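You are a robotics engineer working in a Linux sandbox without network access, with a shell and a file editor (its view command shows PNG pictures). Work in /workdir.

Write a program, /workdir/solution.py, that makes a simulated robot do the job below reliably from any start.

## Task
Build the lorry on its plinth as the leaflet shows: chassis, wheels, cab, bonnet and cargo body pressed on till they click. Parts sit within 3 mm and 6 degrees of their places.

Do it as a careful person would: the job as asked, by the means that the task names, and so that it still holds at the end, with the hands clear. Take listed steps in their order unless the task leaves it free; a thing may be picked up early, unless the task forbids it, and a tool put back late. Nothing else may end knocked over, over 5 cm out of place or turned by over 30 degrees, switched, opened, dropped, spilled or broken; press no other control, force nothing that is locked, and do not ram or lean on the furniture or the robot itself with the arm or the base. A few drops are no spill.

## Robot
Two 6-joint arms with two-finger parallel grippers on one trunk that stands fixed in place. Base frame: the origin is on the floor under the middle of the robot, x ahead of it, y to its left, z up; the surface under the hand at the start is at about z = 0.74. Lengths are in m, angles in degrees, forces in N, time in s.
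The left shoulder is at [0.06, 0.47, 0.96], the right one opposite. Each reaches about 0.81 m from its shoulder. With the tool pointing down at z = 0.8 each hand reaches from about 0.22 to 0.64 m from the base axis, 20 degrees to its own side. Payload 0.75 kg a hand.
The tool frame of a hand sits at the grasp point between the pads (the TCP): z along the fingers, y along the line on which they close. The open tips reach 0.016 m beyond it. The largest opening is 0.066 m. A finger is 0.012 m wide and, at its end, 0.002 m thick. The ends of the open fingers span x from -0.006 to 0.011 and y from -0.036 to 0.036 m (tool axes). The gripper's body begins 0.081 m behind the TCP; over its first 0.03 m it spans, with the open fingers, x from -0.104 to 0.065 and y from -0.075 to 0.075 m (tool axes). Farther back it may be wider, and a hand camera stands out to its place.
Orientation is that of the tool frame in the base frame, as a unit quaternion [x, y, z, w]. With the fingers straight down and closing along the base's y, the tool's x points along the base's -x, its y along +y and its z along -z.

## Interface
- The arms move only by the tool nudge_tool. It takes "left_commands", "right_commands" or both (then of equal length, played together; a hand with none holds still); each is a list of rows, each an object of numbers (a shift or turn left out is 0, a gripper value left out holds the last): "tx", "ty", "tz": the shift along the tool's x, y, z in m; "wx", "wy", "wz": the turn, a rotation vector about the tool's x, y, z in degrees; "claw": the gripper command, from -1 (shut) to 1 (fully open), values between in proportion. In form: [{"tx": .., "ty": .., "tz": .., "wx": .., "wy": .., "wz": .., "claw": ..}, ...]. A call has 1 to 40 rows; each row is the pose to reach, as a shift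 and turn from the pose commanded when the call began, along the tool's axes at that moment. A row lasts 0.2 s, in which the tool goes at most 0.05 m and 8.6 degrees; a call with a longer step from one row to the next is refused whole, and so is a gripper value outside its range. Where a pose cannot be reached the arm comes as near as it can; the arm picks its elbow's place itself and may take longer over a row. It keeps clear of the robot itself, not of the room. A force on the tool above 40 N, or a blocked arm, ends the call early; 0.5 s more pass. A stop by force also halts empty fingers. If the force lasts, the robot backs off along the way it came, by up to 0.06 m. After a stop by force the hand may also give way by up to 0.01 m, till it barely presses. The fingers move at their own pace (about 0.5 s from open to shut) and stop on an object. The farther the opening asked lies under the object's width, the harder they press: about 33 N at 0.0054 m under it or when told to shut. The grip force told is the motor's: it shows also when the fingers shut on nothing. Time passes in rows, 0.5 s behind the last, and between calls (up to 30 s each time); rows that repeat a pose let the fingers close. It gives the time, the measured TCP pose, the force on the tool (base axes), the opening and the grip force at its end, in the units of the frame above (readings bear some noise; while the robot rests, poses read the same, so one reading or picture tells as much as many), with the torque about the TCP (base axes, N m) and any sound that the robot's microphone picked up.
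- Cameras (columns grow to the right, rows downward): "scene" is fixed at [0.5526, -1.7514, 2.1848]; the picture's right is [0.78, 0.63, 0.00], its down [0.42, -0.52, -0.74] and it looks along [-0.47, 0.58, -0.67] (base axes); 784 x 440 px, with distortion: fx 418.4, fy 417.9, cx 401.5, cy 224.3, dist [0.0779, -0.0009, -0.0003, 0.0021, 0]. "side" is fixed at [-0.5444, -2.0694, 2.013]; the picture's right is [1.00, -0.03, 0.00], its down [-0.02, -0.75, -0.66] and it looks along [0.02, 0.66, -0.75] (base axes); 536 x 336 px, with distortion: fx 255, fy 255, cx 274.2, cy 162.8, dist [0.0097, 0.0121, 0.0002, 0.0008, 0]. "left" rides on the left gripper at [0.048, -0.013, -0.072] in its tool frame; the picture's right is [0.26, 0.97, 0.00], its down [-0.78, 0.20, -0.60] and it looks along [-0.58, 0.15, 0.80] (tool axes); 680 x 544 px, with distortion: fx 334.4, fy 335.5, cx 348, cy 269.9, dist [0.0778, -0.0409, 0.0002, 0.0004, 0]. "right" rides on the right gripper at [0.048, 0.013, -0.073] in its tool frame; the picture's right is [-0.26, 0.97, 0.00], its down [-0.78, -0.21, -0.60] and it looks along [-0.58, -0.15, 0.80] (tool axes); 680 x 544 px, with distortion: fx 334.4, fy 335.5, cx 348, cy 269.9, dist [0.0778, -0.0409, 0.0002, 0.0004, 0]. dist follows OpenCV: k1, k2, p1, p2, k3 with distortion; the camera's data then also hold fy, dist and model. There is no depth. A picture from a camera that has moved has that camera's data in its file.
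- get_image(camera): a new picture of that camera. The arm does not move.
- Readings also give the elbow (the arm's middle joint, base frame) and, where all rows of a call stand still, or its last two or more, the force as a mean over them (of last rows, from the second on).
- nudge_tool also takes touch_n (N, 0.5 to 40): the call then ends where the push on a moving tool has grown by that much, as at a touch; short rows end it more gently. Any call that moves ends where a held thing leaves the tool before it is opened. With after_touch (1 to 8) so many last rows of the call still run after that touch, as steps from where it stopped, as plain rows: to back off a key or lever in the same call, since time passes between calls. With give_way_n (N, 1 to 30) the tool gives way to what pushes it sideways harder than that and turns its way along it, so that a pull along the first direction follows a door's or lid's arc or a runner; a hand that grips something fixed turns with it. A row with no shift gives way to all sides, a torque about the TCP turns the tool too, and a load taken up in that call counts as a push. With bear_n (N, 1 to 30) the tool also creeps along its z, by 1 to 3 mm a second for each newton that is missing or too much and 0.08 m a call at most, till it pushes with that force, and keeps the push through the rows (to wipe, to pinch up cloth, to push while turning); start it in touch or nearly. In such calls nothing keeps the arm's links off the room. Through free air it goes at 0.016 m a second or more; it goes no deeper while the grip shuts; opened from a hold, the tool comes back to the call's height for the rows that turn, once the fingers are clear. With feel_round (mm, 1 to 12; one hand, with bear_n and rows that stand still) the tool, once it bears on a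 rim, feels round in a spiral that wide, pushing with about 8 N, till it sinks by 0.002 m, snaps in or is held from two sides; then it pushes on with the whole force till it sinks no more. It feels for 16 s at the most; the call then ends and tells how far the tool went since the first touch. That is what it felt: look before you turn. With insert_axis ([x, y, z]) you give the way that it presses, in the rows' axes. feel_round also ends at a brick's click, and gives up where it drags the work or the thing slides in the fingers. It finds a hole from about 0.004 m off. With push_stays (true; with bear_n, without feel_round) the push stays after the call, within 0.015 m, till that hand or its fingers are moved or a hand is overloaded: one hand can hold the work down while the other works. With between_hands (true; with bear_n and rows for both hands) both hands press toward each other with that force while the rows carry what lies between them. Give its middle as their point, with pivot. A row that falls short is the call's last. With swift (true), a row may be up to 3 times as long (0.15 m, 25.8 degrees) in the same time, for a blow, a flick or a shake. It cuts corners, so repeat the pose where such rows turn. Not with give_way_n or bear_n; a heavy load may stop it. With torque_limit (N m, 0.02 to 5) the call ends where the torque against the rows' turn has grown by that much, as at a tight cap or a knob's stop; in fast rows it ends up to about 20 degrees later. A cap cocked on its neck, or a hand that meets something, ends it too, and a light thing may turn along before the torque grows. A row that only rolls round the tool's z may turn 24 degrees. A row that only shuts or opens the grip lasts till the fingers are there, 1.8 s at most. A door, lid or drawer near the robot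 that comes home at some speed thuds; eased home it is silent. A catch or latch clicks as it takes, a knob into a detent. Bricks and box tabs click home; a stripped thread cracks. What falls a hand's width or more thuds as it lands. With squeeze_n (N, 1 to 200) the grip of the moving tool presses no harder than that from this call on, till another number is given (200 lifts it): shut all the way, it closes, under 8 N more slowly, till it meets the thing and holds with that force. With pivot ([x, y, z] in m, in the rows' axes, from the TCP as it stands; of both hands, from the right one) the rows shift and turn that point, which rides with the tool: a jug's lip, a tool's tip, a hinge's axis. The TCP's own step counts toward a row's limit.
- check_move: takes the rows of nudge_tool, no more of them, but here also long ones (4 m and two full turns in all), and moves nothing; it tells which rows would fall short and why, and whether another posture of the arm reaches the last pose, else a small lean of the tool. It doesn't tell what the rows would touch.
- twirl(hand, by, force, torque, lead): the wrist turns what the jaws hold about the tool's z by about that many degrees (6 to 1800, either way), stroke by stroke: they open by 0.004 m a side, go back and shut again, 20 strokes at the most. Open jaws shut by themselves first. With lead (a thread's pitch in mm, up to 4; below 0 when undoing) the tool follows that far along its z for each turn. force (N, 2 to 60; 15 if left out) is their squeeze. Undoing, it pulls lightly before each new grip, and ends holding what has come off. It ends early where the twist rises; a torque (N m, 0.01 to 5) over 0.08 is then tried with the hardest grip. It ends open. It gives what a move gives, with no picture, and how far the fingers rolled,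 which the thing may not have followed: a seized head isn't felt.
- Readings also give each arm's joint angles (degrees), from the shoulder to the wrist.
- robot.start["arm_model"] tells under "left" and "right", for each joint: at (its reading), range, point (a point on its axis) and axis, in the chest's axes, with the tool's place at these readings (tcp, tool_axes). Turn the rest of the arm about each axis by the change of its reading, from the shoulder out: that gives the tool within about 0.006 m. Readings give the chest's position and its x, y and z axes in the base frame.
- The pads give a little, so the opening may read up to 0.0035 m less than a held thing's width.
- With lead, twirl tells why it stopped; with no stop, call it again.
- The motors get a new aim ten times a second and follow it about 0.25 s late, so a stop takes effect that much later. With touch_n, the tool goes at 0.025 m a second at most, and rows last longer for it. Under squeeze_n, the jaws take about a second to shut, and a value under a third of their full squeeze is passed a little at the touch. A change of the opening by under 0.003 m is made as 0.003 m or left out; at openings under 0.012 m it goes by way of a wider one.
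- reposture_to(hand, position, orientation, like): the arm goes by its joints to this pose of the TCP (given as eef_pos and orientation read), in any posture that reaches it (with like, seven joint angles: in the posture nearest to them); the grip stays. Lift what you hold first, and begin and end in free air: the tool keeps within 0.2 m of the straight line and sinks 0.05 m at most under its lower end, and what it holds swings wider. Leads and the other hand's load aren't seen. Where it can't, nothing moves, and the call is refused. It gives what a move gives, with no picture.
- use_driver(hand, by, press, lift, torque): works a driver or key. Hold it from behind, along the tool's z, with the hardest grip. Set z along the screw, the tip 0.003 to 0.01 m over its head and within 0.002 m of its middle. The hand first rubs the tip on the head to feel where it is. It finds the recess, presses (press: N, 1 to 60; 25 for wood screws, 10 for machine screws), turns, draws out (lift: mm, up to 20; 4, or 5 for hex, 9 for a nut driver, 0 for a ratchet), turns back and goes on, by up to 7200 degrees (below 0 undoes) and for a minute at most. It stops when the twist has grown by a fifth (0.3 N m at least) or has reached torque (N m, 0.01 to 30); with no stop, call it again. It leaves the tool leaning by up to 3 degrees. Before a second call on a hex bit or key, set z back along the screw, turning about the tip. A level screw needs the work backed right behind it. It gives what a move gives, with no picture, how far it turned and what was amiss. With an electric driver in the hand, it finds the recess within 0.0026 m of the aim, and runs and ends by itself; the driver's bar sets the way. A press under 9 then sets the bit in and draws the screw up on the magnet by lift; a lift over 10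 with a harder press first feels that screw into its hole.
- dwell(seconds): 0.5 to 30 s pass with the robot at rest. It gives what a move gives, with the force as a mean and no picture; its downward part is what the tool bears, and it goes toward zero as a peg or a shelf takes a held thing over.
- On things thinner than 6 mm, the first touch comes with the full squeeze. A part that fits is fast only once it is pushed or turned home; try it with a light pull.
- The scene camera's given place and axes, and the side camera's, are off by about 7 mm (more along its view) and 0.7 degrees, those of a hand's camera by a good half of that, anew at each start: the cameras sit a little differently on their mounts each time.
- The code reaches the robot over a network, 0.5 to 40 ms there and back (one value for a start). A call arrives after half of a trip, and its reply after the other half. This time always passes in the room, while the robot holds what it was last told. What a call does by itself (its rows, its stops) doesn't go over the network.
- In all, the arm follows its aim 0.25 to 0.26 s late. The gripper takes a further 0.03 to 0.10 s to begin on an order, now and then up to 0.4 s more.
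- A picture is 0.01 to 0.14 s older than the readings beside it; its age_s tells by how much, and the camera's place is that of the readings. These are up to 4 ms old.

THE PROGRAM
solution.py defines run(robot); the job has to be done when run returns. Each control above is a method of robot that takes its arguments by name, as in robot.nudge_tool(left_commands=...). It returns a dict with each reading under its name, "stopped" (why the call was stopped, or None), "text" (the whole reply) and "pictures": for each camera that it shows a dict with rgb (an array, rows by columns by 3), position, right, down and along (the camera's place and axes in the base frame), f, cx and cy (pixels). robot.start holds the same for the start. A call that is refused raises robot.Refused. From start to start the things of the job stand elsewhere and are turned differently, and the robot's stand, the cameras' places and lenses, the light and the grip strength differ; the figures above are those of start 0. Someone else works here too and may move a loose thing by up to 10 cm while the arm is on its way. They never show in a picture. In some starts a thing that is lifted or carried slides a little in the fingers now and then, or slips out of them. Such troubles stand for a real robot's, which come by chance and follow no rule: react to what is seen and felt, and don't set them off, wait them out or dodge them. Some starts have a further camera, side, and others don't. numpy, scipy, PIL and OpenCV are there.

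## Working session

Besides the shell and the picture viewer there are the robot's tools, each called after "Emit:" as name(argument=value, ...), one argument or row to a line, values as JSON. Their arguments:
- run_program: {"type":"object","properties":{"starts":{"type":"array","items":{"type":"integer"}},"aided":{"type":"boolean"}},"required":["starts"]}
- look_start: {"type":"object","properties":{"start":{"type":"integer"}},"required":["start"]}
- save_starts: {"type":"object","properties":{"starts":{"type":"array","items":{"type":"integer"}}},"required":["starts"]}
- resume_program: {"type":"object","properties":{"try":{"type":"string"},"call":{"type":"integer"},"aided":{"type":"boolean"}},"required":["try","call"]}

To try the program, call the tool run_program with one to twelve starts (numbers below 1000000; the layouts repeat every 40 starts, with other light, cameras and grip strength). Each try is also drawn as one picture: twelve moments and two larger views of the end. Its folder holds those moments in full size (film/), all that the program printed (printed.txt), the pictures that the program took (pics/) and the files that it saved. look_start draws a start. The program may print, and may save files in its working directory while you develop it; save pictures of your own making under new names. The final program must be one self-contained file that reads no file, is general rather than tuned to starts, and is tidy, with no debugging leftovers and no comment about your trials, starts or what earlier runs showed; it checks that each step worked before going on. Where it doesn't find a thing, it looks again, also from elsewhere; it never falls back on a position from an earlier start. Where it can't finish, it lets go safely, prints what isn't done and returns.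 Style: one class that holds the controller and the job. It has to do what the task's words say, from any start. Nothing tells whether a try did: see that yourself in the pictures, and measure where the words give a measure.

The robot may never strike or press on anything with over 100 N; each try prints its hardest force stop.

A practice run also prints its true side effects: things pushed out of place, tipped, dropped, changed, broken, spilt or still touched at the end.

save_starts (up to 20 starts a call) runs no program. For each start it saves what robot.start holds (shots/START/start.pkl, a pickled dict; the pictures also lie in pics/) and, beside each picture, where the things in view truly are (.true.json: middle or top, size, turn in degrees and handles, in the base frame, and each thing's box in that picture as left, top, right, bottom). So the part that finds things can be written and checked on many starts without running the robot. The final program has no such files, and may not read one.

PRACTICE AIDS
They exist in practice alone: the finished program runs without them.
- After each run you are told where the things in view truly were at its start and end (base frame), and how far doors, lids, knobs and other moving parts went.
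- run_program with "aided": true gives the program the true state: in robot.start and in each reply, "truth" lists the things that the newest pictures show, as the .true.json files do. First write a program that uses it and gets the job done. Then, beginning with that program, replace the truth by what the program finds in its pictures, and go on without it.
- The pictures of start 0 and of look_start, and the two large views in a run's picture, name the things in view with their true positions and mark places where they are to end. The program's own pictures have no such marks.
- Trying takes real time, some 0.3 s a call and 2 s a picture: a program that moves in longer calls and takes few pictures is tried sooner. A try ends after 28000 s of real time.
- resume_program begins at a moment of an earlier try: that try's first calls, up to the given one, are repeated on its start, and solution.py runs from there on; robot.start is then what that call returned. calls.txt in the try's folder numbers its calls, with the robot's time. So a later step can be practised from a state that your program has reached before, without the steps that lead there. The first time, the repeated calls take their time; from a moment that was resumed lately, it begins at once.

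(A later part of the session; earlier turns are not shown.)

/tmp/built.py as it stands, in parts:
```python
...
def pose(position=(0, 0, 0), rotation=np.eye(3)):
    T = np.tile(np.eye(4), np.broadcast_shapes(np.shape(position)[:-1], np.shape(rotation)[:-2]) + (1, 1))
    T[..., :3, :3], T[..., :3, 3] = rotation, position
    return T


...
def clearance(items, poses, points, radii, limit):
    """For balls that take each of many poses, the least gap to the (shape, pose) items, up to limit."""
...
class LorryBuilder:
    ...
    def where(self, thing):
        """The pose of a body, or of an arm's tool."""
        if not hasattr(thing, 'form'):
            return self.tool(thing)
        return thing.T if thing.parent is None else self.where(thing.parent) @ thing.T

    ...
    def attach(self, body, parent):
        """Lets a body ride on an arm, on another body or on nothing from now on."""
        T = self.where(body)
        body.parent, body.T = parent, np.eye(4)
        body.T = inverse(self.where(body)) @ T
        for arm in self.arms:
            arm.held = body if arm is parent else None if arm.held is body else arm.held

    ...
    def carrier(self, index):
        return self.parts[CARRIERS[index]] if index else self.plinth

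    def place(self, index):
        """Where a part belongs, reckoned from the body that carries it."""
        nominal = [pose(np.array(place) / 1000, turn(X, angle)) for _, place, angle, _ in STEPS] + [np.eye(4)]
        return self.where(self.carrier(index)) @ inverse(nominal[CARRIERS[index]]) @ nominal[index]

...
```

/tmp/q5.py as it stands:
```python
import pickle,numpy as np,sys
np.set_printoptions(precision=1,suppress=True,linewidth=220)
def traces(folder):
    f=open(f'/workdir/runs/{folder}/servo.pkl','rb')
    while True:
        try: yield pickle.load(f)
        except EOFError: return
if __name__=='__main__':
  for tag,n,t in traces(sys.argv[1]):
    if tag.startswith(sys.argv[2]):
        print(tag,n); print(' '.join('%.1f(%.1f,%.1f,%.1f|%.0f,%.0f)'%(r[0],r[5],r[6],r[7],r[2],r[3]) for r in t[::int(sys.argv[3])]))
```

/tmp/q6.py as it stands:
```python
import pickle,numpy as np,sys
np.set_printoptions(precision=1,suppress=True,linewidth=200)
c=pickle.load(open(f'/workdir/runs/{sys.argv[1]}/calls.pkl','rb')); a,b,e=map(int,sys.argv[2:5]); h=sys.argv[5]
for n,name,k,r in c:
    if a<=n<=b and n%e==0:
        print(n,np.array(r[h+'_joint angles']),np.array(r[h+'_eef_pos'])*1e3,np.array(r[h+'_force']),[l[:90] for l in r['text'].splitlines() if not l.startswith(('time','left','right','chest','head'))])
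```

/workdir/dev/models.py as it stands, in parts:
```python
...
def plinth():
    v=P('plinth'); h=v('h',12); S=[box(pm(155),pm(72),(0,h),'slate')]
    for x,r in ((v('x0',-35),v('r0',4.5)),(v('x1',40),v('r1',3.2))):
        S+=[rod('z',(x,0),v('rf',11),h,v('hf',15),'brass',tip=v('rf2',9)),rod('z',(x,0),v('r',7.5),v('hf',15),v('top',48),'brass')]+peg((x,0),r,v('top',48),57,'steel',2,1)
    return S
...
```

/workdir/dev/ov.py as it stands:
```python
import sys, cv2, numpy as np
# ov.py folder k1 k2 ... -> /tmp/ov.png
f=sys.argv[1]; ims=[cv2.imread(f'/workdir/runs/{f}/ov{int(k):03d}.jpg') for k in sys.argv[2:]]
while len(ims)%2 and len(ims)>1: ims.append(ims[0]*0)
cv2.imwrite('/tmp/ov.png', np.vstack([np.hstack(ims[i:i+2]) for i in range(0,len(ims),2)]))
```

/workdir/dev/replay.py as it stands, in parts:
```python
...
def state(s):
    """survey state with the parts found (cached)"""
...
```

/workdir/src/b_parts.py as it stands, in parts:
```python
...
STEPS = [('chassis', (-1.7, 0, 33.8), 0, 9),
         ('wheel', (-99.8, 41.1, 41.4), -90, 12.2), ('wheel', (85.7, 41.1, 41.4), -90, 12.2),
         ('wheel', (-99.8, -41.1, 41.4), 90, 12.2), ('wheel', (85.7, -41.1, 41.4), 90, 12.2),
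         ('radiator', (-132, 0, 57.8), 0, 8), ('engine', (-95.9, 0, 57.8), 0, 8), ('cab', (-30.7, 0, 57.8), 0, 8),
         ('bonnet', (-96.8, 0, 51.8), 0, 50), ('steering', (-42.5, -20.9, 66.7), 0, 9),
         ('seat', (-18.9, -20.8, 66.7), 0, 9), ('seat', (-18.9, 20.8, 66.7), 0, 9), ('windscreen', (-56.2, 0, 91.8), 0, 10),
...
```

View /tmp/ov.png

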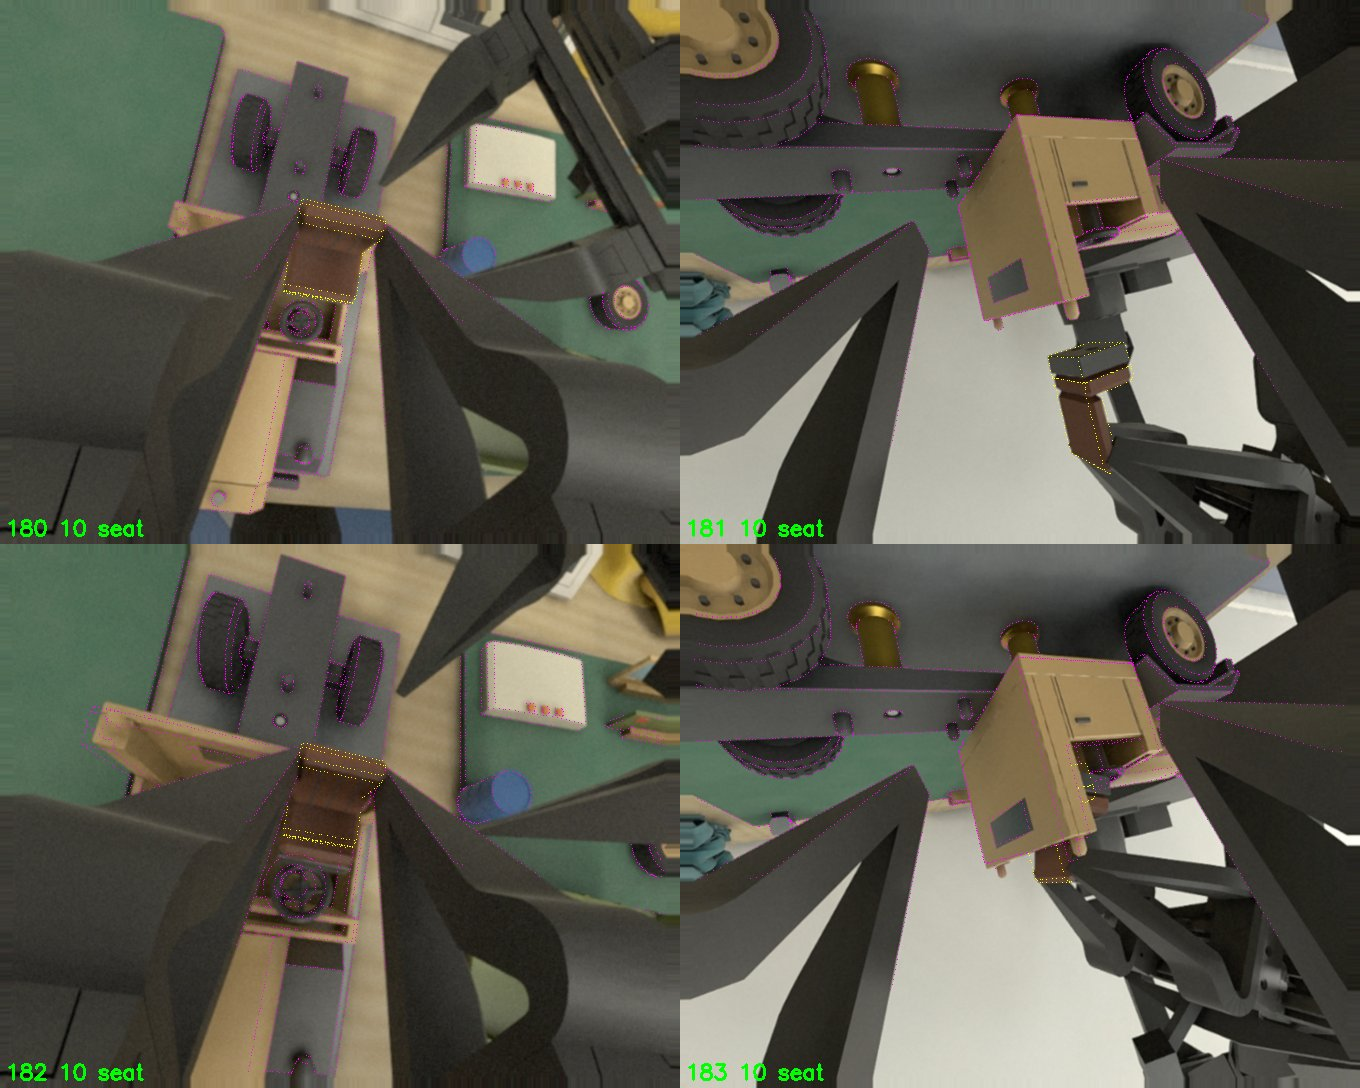

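```bash
cd /workdir; cat > /tmp/q7.py <<'E'
from replay import *
b=state(3)
for i,p in enumerate(b.parts):
    T=b.place(i); others=[(q.form,b.where(q)) for q in b.parts[:i]]+[(b.plinth.form,b.plinth.T)]
    levels=np.arange(0,0.085,0.004)
    g=clearance(others,T@pose(np.outer(levels,Z)),p.form.points,0.0,0.009)*1e3
    print('%2d %-10s d%2d'%(i,p.kind,STEPS[i][3]),' '.join('%.1f'%x for x in g))
    p.parent=None; p.T=T; b.attach(p,b.carrier(i))
E
dev/py /tmp/q7.py; sed -n "/kit\['cab'\]/,/return kit/p" src/b_parts.py; grep -h -A1 -E "1[01] seat: before" runs/027_start*/log.txt | grep -v "^--" | cut -c1-90;  grep -hE "9 steering: before" runs/027_start*/log.txt
```

```text
 0 chassis    d 9 1.3 4.8 8.8 9.0 9.0 9.0 9.0 9.0 9.0 9.0 9.0 9.0 9.0 9.0 9.0 9.0 9.0 9.0 9.0 9.0 9.0 9.0
 1 wheel      d12 0.7 0.7 0.7 0.7 3.6 3.6 3.6 3.6 3.6 3.6 3.6 5.5 8.0 9.0 9.0 9.0 9.0 9.0 9.0 9.0 9.0 9.0
 2 wheel      d12 0.7 0.7 0.7 0.7 3.6 3.6 3.6 3.6 3.6 3.6 3.6 5.5 8.0 9.0 9.0 9.0 9.0 9.0 9.0 9.0 9.0 9.0
 3 wheel      d12 0.7 0.7 0.7 0.7 3.6 3.6 3.6 3.6 3.6 3.6 3.6 5.5 8.0 9.0 9.0 9.0 9.0 9.0 9.0 9.0 9.0 9.0
 4 wheel      d12 0.7 0.7 0.7 0.7 3.6 3.6 3.6 3.6 3.6 3.6 3.6 5.5 8.0 9.0 9.0 9.0 9.0 9.0 9.0 9.0 9.0 9.0
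 5 radiator   d 8 -0.0 3.5 3.7 4.0 8.0 9.0 9.0 9.0 9.0 9.0 9.0 9.0 9.0 9.0 9.0 9.0 9.0 9.0 9.0 9.0 9.0 9.0
 6 engine     d 8 0.0 4.0 7.0 7.2 8.0 8.1 8.1 8.1 8.1 8.1 8.1 8.1 8.1 8.1 9.0 9.0 9.0 9.0 9.0 9.0 9.0 9.0
 7 cab        d 8 -1.0 -1.0 0.1 4.1 8.1 9.0 9.0 9.0 9.0 9.0 9.0 9.0 9.0 9.0 9.0 9.0 9.0 9.0 9.0 9.0 9.0 9.0
 8 bonnet     d50 0.0 0.5 0.8 0.8 0.8 0.8 0.8 0.8 0.8 0.8 0.8 0.8 0.8 2.1 6.1 9.0 9.0 9.0 9.0 9.0 9.0 9.0
 9 steering   d 9 0.0 1.6 1.6 1.6 1.6 1.6 1.6 1.6 1.6 1.6 5.0 9.0 9.0 9.0 9.0 9.0 9.0 9.0 9.0 9.0 9.0 9.0
10 seat       d 9 0.0 2.8 2.8 2.8 2.8 2.0 0.2 0.1 2.8 0.3 1.6 2.8 2.8 2.8 2.8 2.8 2.8 4.2 4.2 5.9 9.0 9.0
11 seat       d 9 0.0 2.8 2.8 2.8 2.8 2.8 2.8 2.8 2.8 2.8 2.8 2.8 2.8 2.8 2.8 2.8 2.8 4.2 4.2 5.9 9.0 9.0
12 windscreen d10 -4.0 -4.0 -1.9 0.2 2.5 6.1 9.0 9.0 9.0 9.0 9.0 9.0 9.0 9.0 9.0 9.0 9.0 9.0 9.0 9.0 9.0 9.0
13 roof       d 7 -0.0 3.5 3.5 5.0 9.0 9.0 9.0 9.0 9.0 9.0 9.0 9.0 9.0 9.0 9.0 9.0 9.0 9.0 9.0 9.0 9.0 9.0
14 tank       d 8 0.0 2.0 2.0 2.0 2.0 2.0 2.0 2.0 2.0 2.0 2.0 2.0 2.0 2.0 2.0 2.0 2.5 2.5 2.5 3.0 4.0 4.0
15 cargo      d 8 -0.0 3.3 3.9 3.9 3.9 6.2 9.0 9.0 9.0 9.0 9.0 9.0 9.0 9.0 9.0 9.0 9.0 9.0 9.0 9.0 9.0 9.0
16 drum       d10 -0.0 4.0 6.4 6.4 6.4 6.4 6.4 6.4 6.4 6.4 7.9 9.0 9.0 9.0 9.0 9.0 9.0 9.0 9.0 9.0 9.0 9.0
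17 drum       d10 0.0 4.0 6.4 6.4 6.4 6.4 6.4 6.4 6.4 6.4 7.9 9.0 9.0 9.0 9.0 9.0 9.0 9.0 9.0 9.0 9.0 9.0
18 wheel      d13 -0.0 0.6 0.6 0.6 2.7 6.7 9.0 9.0 9.0 9.0 9.0 9.0 9.0 9.0 9.0 9.0 9.0 9.0 9.0 9.0 9.0 9.0
19 tailgate   d24 0.0 0.4 0.4 0.4 0.4 0.4 0.4 3.8 7.8 9.0 9.0 9.0 9.0 9.0 9.0 9.0 9.0 9.0 9.0 9.0 9.0 9.0
    kit['cab'] = [box(span(29.9), span(45.9), (0, 8.8), 'tan'), box((-20.9, 26.6), span(43.1), (1, 8.9), 'floor'),
                  box((-30, -20.9), span(46), (0.1, 43.9), 'tan'), box((26.6, 30), span(46), (0.1, 72), 'tan'),
                  box((-27.7, -23.3), span(42.3), (43, 43.92), 'floor'), box((26.58, 30.02), span(22), (50.1, 64.1), 'black'),
                  hole((-18.8, 0), 3.4, 8.9), hole((17, 0), 2.5, 8.9), rod('z', (-11.8, -20.9), 2.4, 8.9, 18, 'black')]
    kit['cab'] += mirrored([box(span(29), (43.1, 46.05), (0.1, 35.9), 'tan'), box((18.3, 29.9), (38.1, 45.9), (0.1, 71.9), 'tan'),
                            rod('z', (23.6, 40.1), 2.4, 71.9, 79, 'tan'), rod('z', (11.8, 14.8), 2, 8.9, 17.5, 'floor'),
                            rod('z', (11.8, 26.8), 2, 8.9, 17.5, 'floor')])
    kit['bonnet'] = [prism('x', bevelled(span(23.4), (43.7, 50), 6.2), -28.3, 35.3, 'tan')]
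    kit['bonnet'] += mirrored([box((-28.3, 35.3), (20.4, 23.4), (0, 43.7), 'tan'), box((-28.2, 35.2), (17, 20.4), (6, 43.7), 'tan'),
                               rod('x', (40, 27.7), 5.2, -21.9, -15, 'black', 3), rod('x', (40, 27.7), 5, -22.2, -21.9, 'steel')])
    for (x0, z0), (x1, z1) in (((-35, 12.2), (-23, 22.2)), ((-23, 22.2), (19.1, 22.2)), ((19.1, 22.2), (35.2, 7.1))):
        kit['bonnet'] += mirrored([prism('y', [(x0, z0), (x1, z1), (x1, z1 - 2.5), (x0, z0 - 2.5)], 23.4, 52.1, 'black')])
    kit['steering'] = [rod('z', (0, 0), 7.45, 0, 3, 'black'), rod('z', (0, 0), 7.45, 3, 5, 'black', 4.9),
                       rod('z', (0, 0), 4.9, 5, 33.5, 'black'), rod('z', (0, 0), 4, 33.5, 36.1, 'black')]
    rim = rod('y', (9.65, 37), 1.9, 0, 0, 'black')[0]
    kit['steering'] += [(rim @ turn(Z, angle), rim @ turn(Z, angle + 22.5), 'black') for angle in np.arange(0, 360, 22.5)]
    kit['seat'] = [box(span(12), span(12.7), (0, 9.7), 'black'), prism('y', bevelled(span(12), (9.7, 15.5), 2), -13, 13, 'leather'),
                   prism('y', bevelled((5.1, 12), (13, 44), 1.9), -12.2, 12.2, 'leather')]
    kit['windscreen'] = [box(span(2), span(42), (0, 38), 'tan')] + mirrored([box(span(2.02), (1.7, 37.9), (15, 35.1), 'glass')])
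    kit['roof'] = [prism('x', [(-46, 0), (46, 0), (46, 8.2), (42.3, 11.6), (15.1, 13.6), (-15.1, 13.6), (-42.3, 11.6), (-46, 8.2)],
                         -29, 29, 'cream')] + [box((-28.2, -22.2), span(2.9, y), (12.6, 16), 'amber') for y in (-13, 0, 13)]
    kit['tank'] = [box(span(8.6), span(18.9), (0, 10), 'black'), prism('y', bevelled(span(9.9), (9.4, 31), 3.7, 3.7), -28, 28, 'grey')]
    kit['tank'] += mirrored([prism('y', bevelled(span(10.1), (9.2, 31.2), 3.8, 3.8), 15.5, 18.6, 'black')])
    kit['cargo'] = [box(span(60), span(49.9), (12.3, 15.9), 'olive'), box((-60.01, -56.1), span(50.01), (12.3, 48), 'olive'),
                    box(span(48), span(20), (0, 12.3), 'olive')] + peg((20, 0), 3.4, 15.9, 29.2, 'steel')
    kit['cargo'] += mirrored([box(span(59.9), (46.4, 50), (12.3, 40.1), 'olive'), box((49, 51.9), (42.2, 46.4), (15.9, 40), 'olive'),
                              box((56.7, 59.8), (42.2, 46.4), (15.9, 40), 'olive')] + peg((-35, 22), 3.6, 15.9, 26.1, 'olive'))
    kit['drum'] = [rod('z', (0, 0), 13.8, 0.05, 42.6, 'blue'), rod('z', (0, 0), 14.6, 0, 1.4, 'blue')]
    kit['tailgate'] = [box(span(2), span(46), (0, 26), 'olive')] + mirrored([box(span(2.02), (27.9, 38.2), (17.4, 23.4), 'red')])
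    return kit
 1519 10 seat: before [-0.6  0.4 13. ] [0.  0.  0.1]
        truth: est-true rel. plinth [-0.1 -0.4 -0.1] tilt 0 (plinth [-4.   1.1  0.5])
 1653 11 seat: before [ 0.1 -0.6 13.5] [-0.1 -0.  -0.1]
        truth: est-true rel. plinth [0.1 0.  0.5] tilt 0 (plinth [-4.4  0.5  0.5])
 1872 10 seat: before [-1.9  1.2 13. ] [-0.1  0.1  0.1]
        truth: est-true rel. plinth [0.1 0.1 0.1] tilt 2 (plinth [-1.8  3.9  0.2])
 1973 10 seat: before [ 0.1 -0.3 12.6] [-0.2 -0.1  0.1]
        truth: est-true rel. plinth [ 0.1  0.6 -0.3] tilt 2 (plinth [-1.4  4.   0.2])
 2522 11 seat: before [-0.2  0.5 11.6] [0.2 0.2 0. ]
        truth: est-true rel. plinth [-0.4  0.7 -0.6] tilt 1 (plinth [-0.4  4.5 -0. ])
 1398 10 seat: before [ 5.7 -5.5 33.1] [-1.4 -1.7 -0.5]
        truth: est-true rel. plinth [ 4.4 -0.3 -3. ] tilt 15 (plinth [ 0.9 -2.1  0.5])
 1578 10 seat: before [-0.3 -0.3 11.9] [-0.2  0.2 -0. ]
        truth: est-true rel. plinth [ 0.1 -0.4 -0.1] tilt 1 (plinth [ 1.1 -1.8  0.4])
 1706 11 seat: before [-0.4 -0.7 12.6] [-0.1  0.3  0.4]
        truth: est-true rel. plinth [ 0.3 -0.3 -0.2] tilt 1 (plinth [ 0.9 -2.   0.5])
 1323 10 seat: before [ 0.4  1.4 12.4] [ 0.3  0.1 -0.1]
        truth: est-true rel. plinth [ 0.3 -0.5  0.5] tilt 1 (plinth [-8.3  5.   0.2])
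 1420 11 seat: before [ 0.4 -0.3 12.9] [ 0. -0. -0.]
        truth: est-true rel. plinth [ 0.2  0.4 -0. ] tilt 1 (plinth [-8.5  4.6  0.2])
 1390 9 steering: before [-0.5  0.4 13.5] [-0.  -0.1  0.3]
 1731 9 steering: before [ 0.1  0.2 13.6] [ 0.1 -0.   0.2]
 1262 9 steering: before [-0.2  0.6 13.4] [ 0.  -0.  -0.1]
 1204 9 steering: before [ 0.4  0.6 12.3] [ 0.3 -0.   0.1]
```

```bash
cd /workdir; f() { sed 's/head pan[^|]*//' | cut -c1-${1:-190}; }; sed -n '/1759 10 seat: plan/,/2006 10 seat: again/p' runs/027_start11/log.txt | grep -vE "g0 *$" | f 210 | sed 's/ left:.*plin:/ plin:/' | tail -n +14 | grep -v "n[345] .*g3[23] $"; grep -B6 "#1639" runs/027_start11/log.txt | f 150
```

```text
  #1268 nudge_ r n2 [0. 0. 0.] F[-1.5  0.  -0.1] w25.2 g33 
  look [222, 223] tool [ 0.6  0.  -0.2] plinth [0.3 0.3 0.2] hand [-0.6 -1.4  0.9 -0.2 -0.5 -0.2] righ:0.16/324 plin:0.60/2162 seat:0.47/517 wind:0.39/81 tank:0.43/60 carg:0.07/488 drum:0.05/49 whee:0.57/132 ta
  #1275 nudge_ r n40 [127.3 -34.8 -37.8] F[-4.3 -6.4 -2.2] w25.2 g32 
  #1276 nudge_ r n25 [-50.3  -1.1  39.6] F[1.3 1.7 0. ] w25.2 g32 
  look [224] tool [-0.8  0.   0.3] plinth [-1.2 -3.4 -0.4] hand [ 0.1  0.1 -0.2 -0.2 -0.2  0.4] plin:0.57/1780 stee:0.33/137 seat:0.52/308 roof:0.09/153 carg:0.06/101 drum:0.08/120
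 1861 10 seat: search seat from 0.42 [0. 0. 0.] [0. 0. 0.]
  look [225, 226] tool [0.9 0.4 0.5] plinth [ 0.9 -0.3  0. ] hand [ 0.6  0.1 -1.1 -0.3  0.4  0.3] plin:0.54/4591 whee:0.39/177 stee:0.26/365 seat:0.44/659 roof:0.09/237 carg:0.12/491
  #1284 nudge_ r n8 [-52.7  -3.3  47.2] F[-1.2  0.3 -0.9] w25.0 g32 
  look [227, 228] tool [ 0.1 -0.2  0. ] plinth [ 0.1 -0.1  0. ] hand [-0.  -0.   0.  -0.1  0.  -0.1] plin:0.55/4624 whee:0.37/174 stee:0.22/289 seat:0.36/455 roof:0.10/82 carg:0.07/3
 1872 10 seat: before [-1.9  1.2 13. ] [-0.1  0.1  0.1]
        truth: est-true rel. plinth [0.1 0.1 0.1] tilt 2 (plinth [-1.8  3.9  0.2])
  #1292 nudge_ r n3 [0.1 0.2 0.2] F[0.6 5.4 0.7] w25.0 g31 
  #1327 nudge_ r n1 [-0.7 -0.3 -0.6] F[0.5 8.  2.3] w25.0 g32 heard: pop
  creep e9 n81 (left/aside/press) 11.3/2.7/0 11.7/2.7/-8 10.2/2.4/0 10.0/2.3/-2 9.6/2.1/0 9.2/2.1/3 9.1/1.6/4 8.0/3.4/3 8.0/3.9/4 8.3/3.9/4 8.7/3.9/5 8.8/4.0/5 8.9/4.2/6 9.3/4.7/6 9.4/7.1/7 9.3/7.3/7 9.2/7.1/8
 1939 10 seat: search seat from 0.39 [0. 0. 0.] [0. 0. 0.]
 1939 10 seat: search plinth from 0.41 [0. 0. 0.] [0. 0. 0.]
  look [229, 230] tool [-0.   0.4  0.3] plinth [ 0.4 -0.7  0.1] hand [-0.3 -0.1  0.6 -0.6 -0.5 -0.1] plin:0.41/4726 chas:0.39/4192 whee:0.42/173 cab:0.15/1738 stee:0.08/329 seat:0.40
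 1939 10 seat: crept [ 2.9 -6.4  8.3] [-0.8  0.3 -0. ]
        truth: est-true rel. plinth [ 0.1 -0.3 -0.6] tilt 2 (plinth [-1.4  4.2  0.2])
 1960 10 seat: search seat from 0.40 [0. 0. 0.] [0. 0. 0.]
 1960 10 seat: search plinth from 0.41 [0. 0. 0.] [0. 0. 0.]
  look [231, 232] tool [-0.1  0.1 -0.1] plinth [-0.  -0.2  0. ] hand [ 0.1 -0.1 -0.2 -0.3  0.3 -0.3] plin:0.41/4801 chas:0.39/4257 cab:0.14/1757 stee:0.07/359 seat:0.40/346 roof:0.09
  look [233, 234] tool [0.2 0.2 0.3] plinth [ 0. -0.  0.] hand [ 0.   0.   0.   0.1 -0.1 -0. ] plin:0.44/4649 chas:0.42/4117 whee:0.44/170 cab:0.21/1660 stee:0.11/316 seat:0.38/416 r
 1973 10 seat: before [ 0.1 -0.3 12.6] [-0.2 -0.1  0.1]
        truth: est-true rel. plinth [ 0.1  0.6 -0.3] tilt 2 (plinth [-1.4  4.   0.2])
  creep e9 n31 (left/aside/press) 12.1/1.1/0 11.8/0.9/1 10.2/1.0/0 9.7/1.5/-1 8.5/1.4/0 7.8/1.5/2 7.8/0.5/2 7.6/0.3/3 7.5/0.4/3 7.3/0.5/4 6.8/0.5/2 6.5/0.8/2 6.5/0.8/3 1.7/0.6/0 1.5/0.9/-1 1.3/1.3/1
 1998 10 seat: search seat from 0.34 [0. 0. 0.] [0. 0. 0.]
  look [235, 236] tool [-1.4 -0.2  0.1] plinth [0.4 0.1 0. ] hand [-0.1  0.   0.5 -0.1 -0.8 -0.2] plin:0.47/4488 cab:0.33/1682 stee:0.12/292 seat:0.36/324 roof:0.10/89 carg:0.05/272 
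 1998 10 seat: crept [-0.  -0.4 -0.5] [-1.5 -0.2  0.2]
        truth: est-true rel. plinth [-1.   1.1 -2.5] tilt 1 (plinth [-0.9  4.1  0.2])
 2006 10 seat: search seat from 0.42 [0. 0. 0.] [0. 0. 0.]
  look [237, 238] tool [1.  0.3 0.1] plinth [-0.2  0.  -0.1] plin:0.53/5327 whee:0.43/169 stee:0.24/411 seat:0.41/332 roof:0.10/89 carg:0.10/640
 2006 10 seat: again 0 
 2365 10 seat: search plinth from 0.31 [0. 0. 0.] [0. 0. 0.]
  look [264] tool [ 0.7 -1.2 -1.7] plinth [ 0.2 -2.1  0.7] plin:0.31/878 chas:0.30/818 whee:0.39/84 bonn:0.25/547
  #1635 nudge_ r n5 [ 47.   15.7 -31.2] F[1.6 1.4 2.5] w0.0 g26 
  #1636 nudge_ r n3 [ 6.1  0.3 -3.8] F[ 0.2  1.1 -0.7] w0.0 g25 
  #1637 nudge_ r n5 [ 20.    0.5 -18.4] F[-2.2 -2.4 -0.2] w0.0 g26 
  #1638 nudge_ r n23 [-168.3 -233.5 -499.5] F[-0.1  0.7 -0.3] w0.0 g26 
  #1639 nudge_ l n10 [-12.5   7.2 -33.8] F[ 0.9 -0.7 -1.4] w0.0 g26 heard: pop
```

```bash
cd /workdir; python3 dev/ov.py 027_start11 227 228 229 230; python3 /tmp/q5.py 027_start11 "10 seat" 3 | head -2;  python3 /tmp/q6.py 027_start11 1284 1374 6 right; sed -n '/^PINCHES/,$p' src/b_parts.py
```

```text
10 seat 1376
11.3(1.9,-1.9,-0.0|0,2) 12.3(2.4,-1.3,-0.0|-5,0) 11.3(2.5,-1.0,-0.0|-7,2) 10.2(1.9,-1.5,-0.0|0,3) 10.1(1.6,-1.7,-0.0|-1,2) 10.0(1.6,-1.6,-0.0|-2,2) 9.6(1.5,-1.6,-0.0|-4,3) 9.2(1.3,-1.8,-0.0|2,4) 9.2(0.9,-1.9,-0.0|3,4) 9.2(1.0,-1.8,-0.0|4,3) 9.1(0.9,-1.3,-0.0|4,2) 7.9(-2.4,2.2,0.0|3,1) 8.0(-2.5,2.5,0.0|3,1) 8.0(-2.4,2.9,0.0|4,2) 8.1(-2.2,3.1,0.0|4,2) 8.3(-2.2,3.3,0.0|4,3) 8.4(-2.2,3.4,0.0|4,2) 8.7(-2.0,3.5,0.0|5,2) 8.8(-1.7,3.6,0.0|5,2) 8.9(-1.8,3.7,0.0|5,4) 8.9(-1.9,3.8,0.0|6,3) 9.1(-2.2,3.8,0.0|6,3) 9.3(-2.5,4.1,0.0|6,0) 9.1(-3.8,5.7,0.0|7,1) 9.4(-2.7,6.7,0.0|7,1) 9.3(-3.2,6.6,0.0|7,5) 9.3(-3.5,6.6,0.0|8,5)
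1284 [ 69.4  51.4   0.   57.  -48.5  62.1 -95.2] [397.9  52.1 865.4] [-1.2  0.3 -0.9] []
1296 [ 69.3  51.4   0.   57.5 -48.7  61.5 -94.6] [398.   52.4 862.3] [-1.3 -5.3  0.7] []
1302 [ 69.2  51.5   0.   57.3 -48.   61.5 -96.1] [398.   52.2 862.3] [-1.7  5.9  2.7] []
1308 [ 69.1  51.4   0.   57.5 -48.1  61.  -96.2] [398.7  52.6 861.2] [-4.4  5.3  3.9] []
1314 [ 69.   51.4   0.   57.7 -47.9  60.8 -96.8] [398.9  52.6 860.9] [-6.9  7.4  2.8] []
1320 [ 69.   51.2   0.   58.3 -48.4  60.1 -96.3] [399.2  52.7 860.4] [-4.8 11.2  3.5] []
1326 [ 69.1  51.    0.   58.8 -49.1  59.9 -96. ] [399.   52.3 860.3] [ 0.9 16.7  1.4] []
1332 [ 68.8  50.9   0.   59.2 -49.3  60.1 -94.2] [402.3  47.7 859.1] [3.4 8.9 2.1] []
1338 [ 68.8  50.8   0.   59.4 -49.5  60.2 -93.9] [401.8  47.3 859.4] [ 2.  11.3  3.5] []
1344 [ 68.8  50.8   0.   59.5 -49.4  60.1 -94.2] [401.8  47.2 859.9] [ 2.3 10.8  2.7] []
1350 [ 68.9  50.7   0.   59.7 -49.6  60.1 -93.6] [401.4  46.8 860. ] [2.4 9.4 2.8] []
1356 [ 68.8  50.6   0.   59.8 -49.5  60.  -94.1] [401.7  46.8 860.2] [-0.6  7.7  1.8] []
1362 [ 68.5  50.6   0.   59.6 -49.2  60.  -94.5] [404.1  45.4 860.2] [-1.2  4.9  2.1] []
1368 [ 68.7  50.6   0.   59.7 -49.4  60.6 -94.2] [402.4  44.2 860.5] [0.7 3.4 2.3] []
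1374 [ 68.6  50.5   0.   59.9 -49.6  60.3 -94.3] [403.2  44.3 860.5] [-0.6  5.   4.1] []
PINCHES = dict(
    chassis=[((x, 0, 18), Y, 39.8, abs(x + 4) / 20) for x in (-24, -4, 16)],
    wheel=[((0, 0, 0), Y, 51.8, 0), ((0, 0, 2), Y, 51.8, 0.5), ((0, 17, 0), Z, 18.2, 3)],
    radiator=[((0, 0, 30), X, 12.2, 0), ((0, 0, 28), Y, 44, 0.3), ((0, 0, 12), X, 12.2, 1), ((0, 0, 12), Y, 44, 1.3)],
    engine=[((0, 0, 15), Y, 25.8, 0), ((0, 0, 15), X, 43.8, 0.3)],
    cab=[((0, 0, 35), X, 60, 0), ((-25.5, 0, 34), X, 9.1, 0.6), ((28.3, 0, 62), X, 3.4, 1.5)]
    + [((0, y, 34), X, 60, 2) for y in (-32, 32)] + [((x, y, 29), Y, 3, 1.5) for x in (-2, 8) for y in (-44.5, 44.5)]
    + [((x, y, 18), Z, 35.9, 2.5) for x in (-11, -3) for y in (-45, 45)],
    bonnet=[((4, 0, 35), Y, 46.8, 0)] + [((x, 0, 46.8), Z, 6.3, 3) for x in (-21, 28)],
    steering=[((0, 0, 35.5), Y, 23.2, 0), ((0, 0, 20), Y, 9.8, 1), ((0, 0, 12), Y, 9.8, 1.5)],
    seat=[((7.5, 0, 38), Y, 24.4, 0), ((5.5, 0, 39), Y, 24.4, 0.4), ((0, 0, 9), Y, 26, 0.5),
          ((8.5, 0, 33), X, 6.9, 0.5), ((0, 0, 7), X, 24, 0.5)],
    windscreen=[((0, y, 29), X, 4, abs(y) / 40) for y in (-24, 0, 24)]
    + [((x, y, 19), Z, 38, 1) for x in (-2.3, 2.3) for y in (-16, 16)],
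    roof=[((0, y, 6.5), X, 58, abs(y) / 30) for y in (-20, 0, 20)],
    tank=[((x, 0, 21), Y, 56, abs(x) / 10) for x in (-3, 0, 3)] + [((0, 0, 21), X, 19.8, 0)],
    cargo=[((-58, y, 37), X, 3.9, 0.2 + abs(y) / 40) for y in (-20, 0, 20)] + [((0, 0, 5), Y, 40, 2)]
    + [((x, y, 29), Y, 3.6, abs(x) / 40) for x in (-25, 0, 25) for y in (-48.2, 48.2)],
    drum=[((0, 0, 30), Y, 28, 0), ((0, 0, 21), Y, 28, 0.3), ((0, 0, 11), Y, 28, 1), ((0, 6, 21.3), Z, 42.6, 2)],
    tailgate=[((0, y, 19), X, 4, abs(y) / 40) for y in (-20, 0, 20)]
    + [((x, y, 13), Z, 26, 1) for x in (-2.3, 2.3) for y in (-18, 18)])
```

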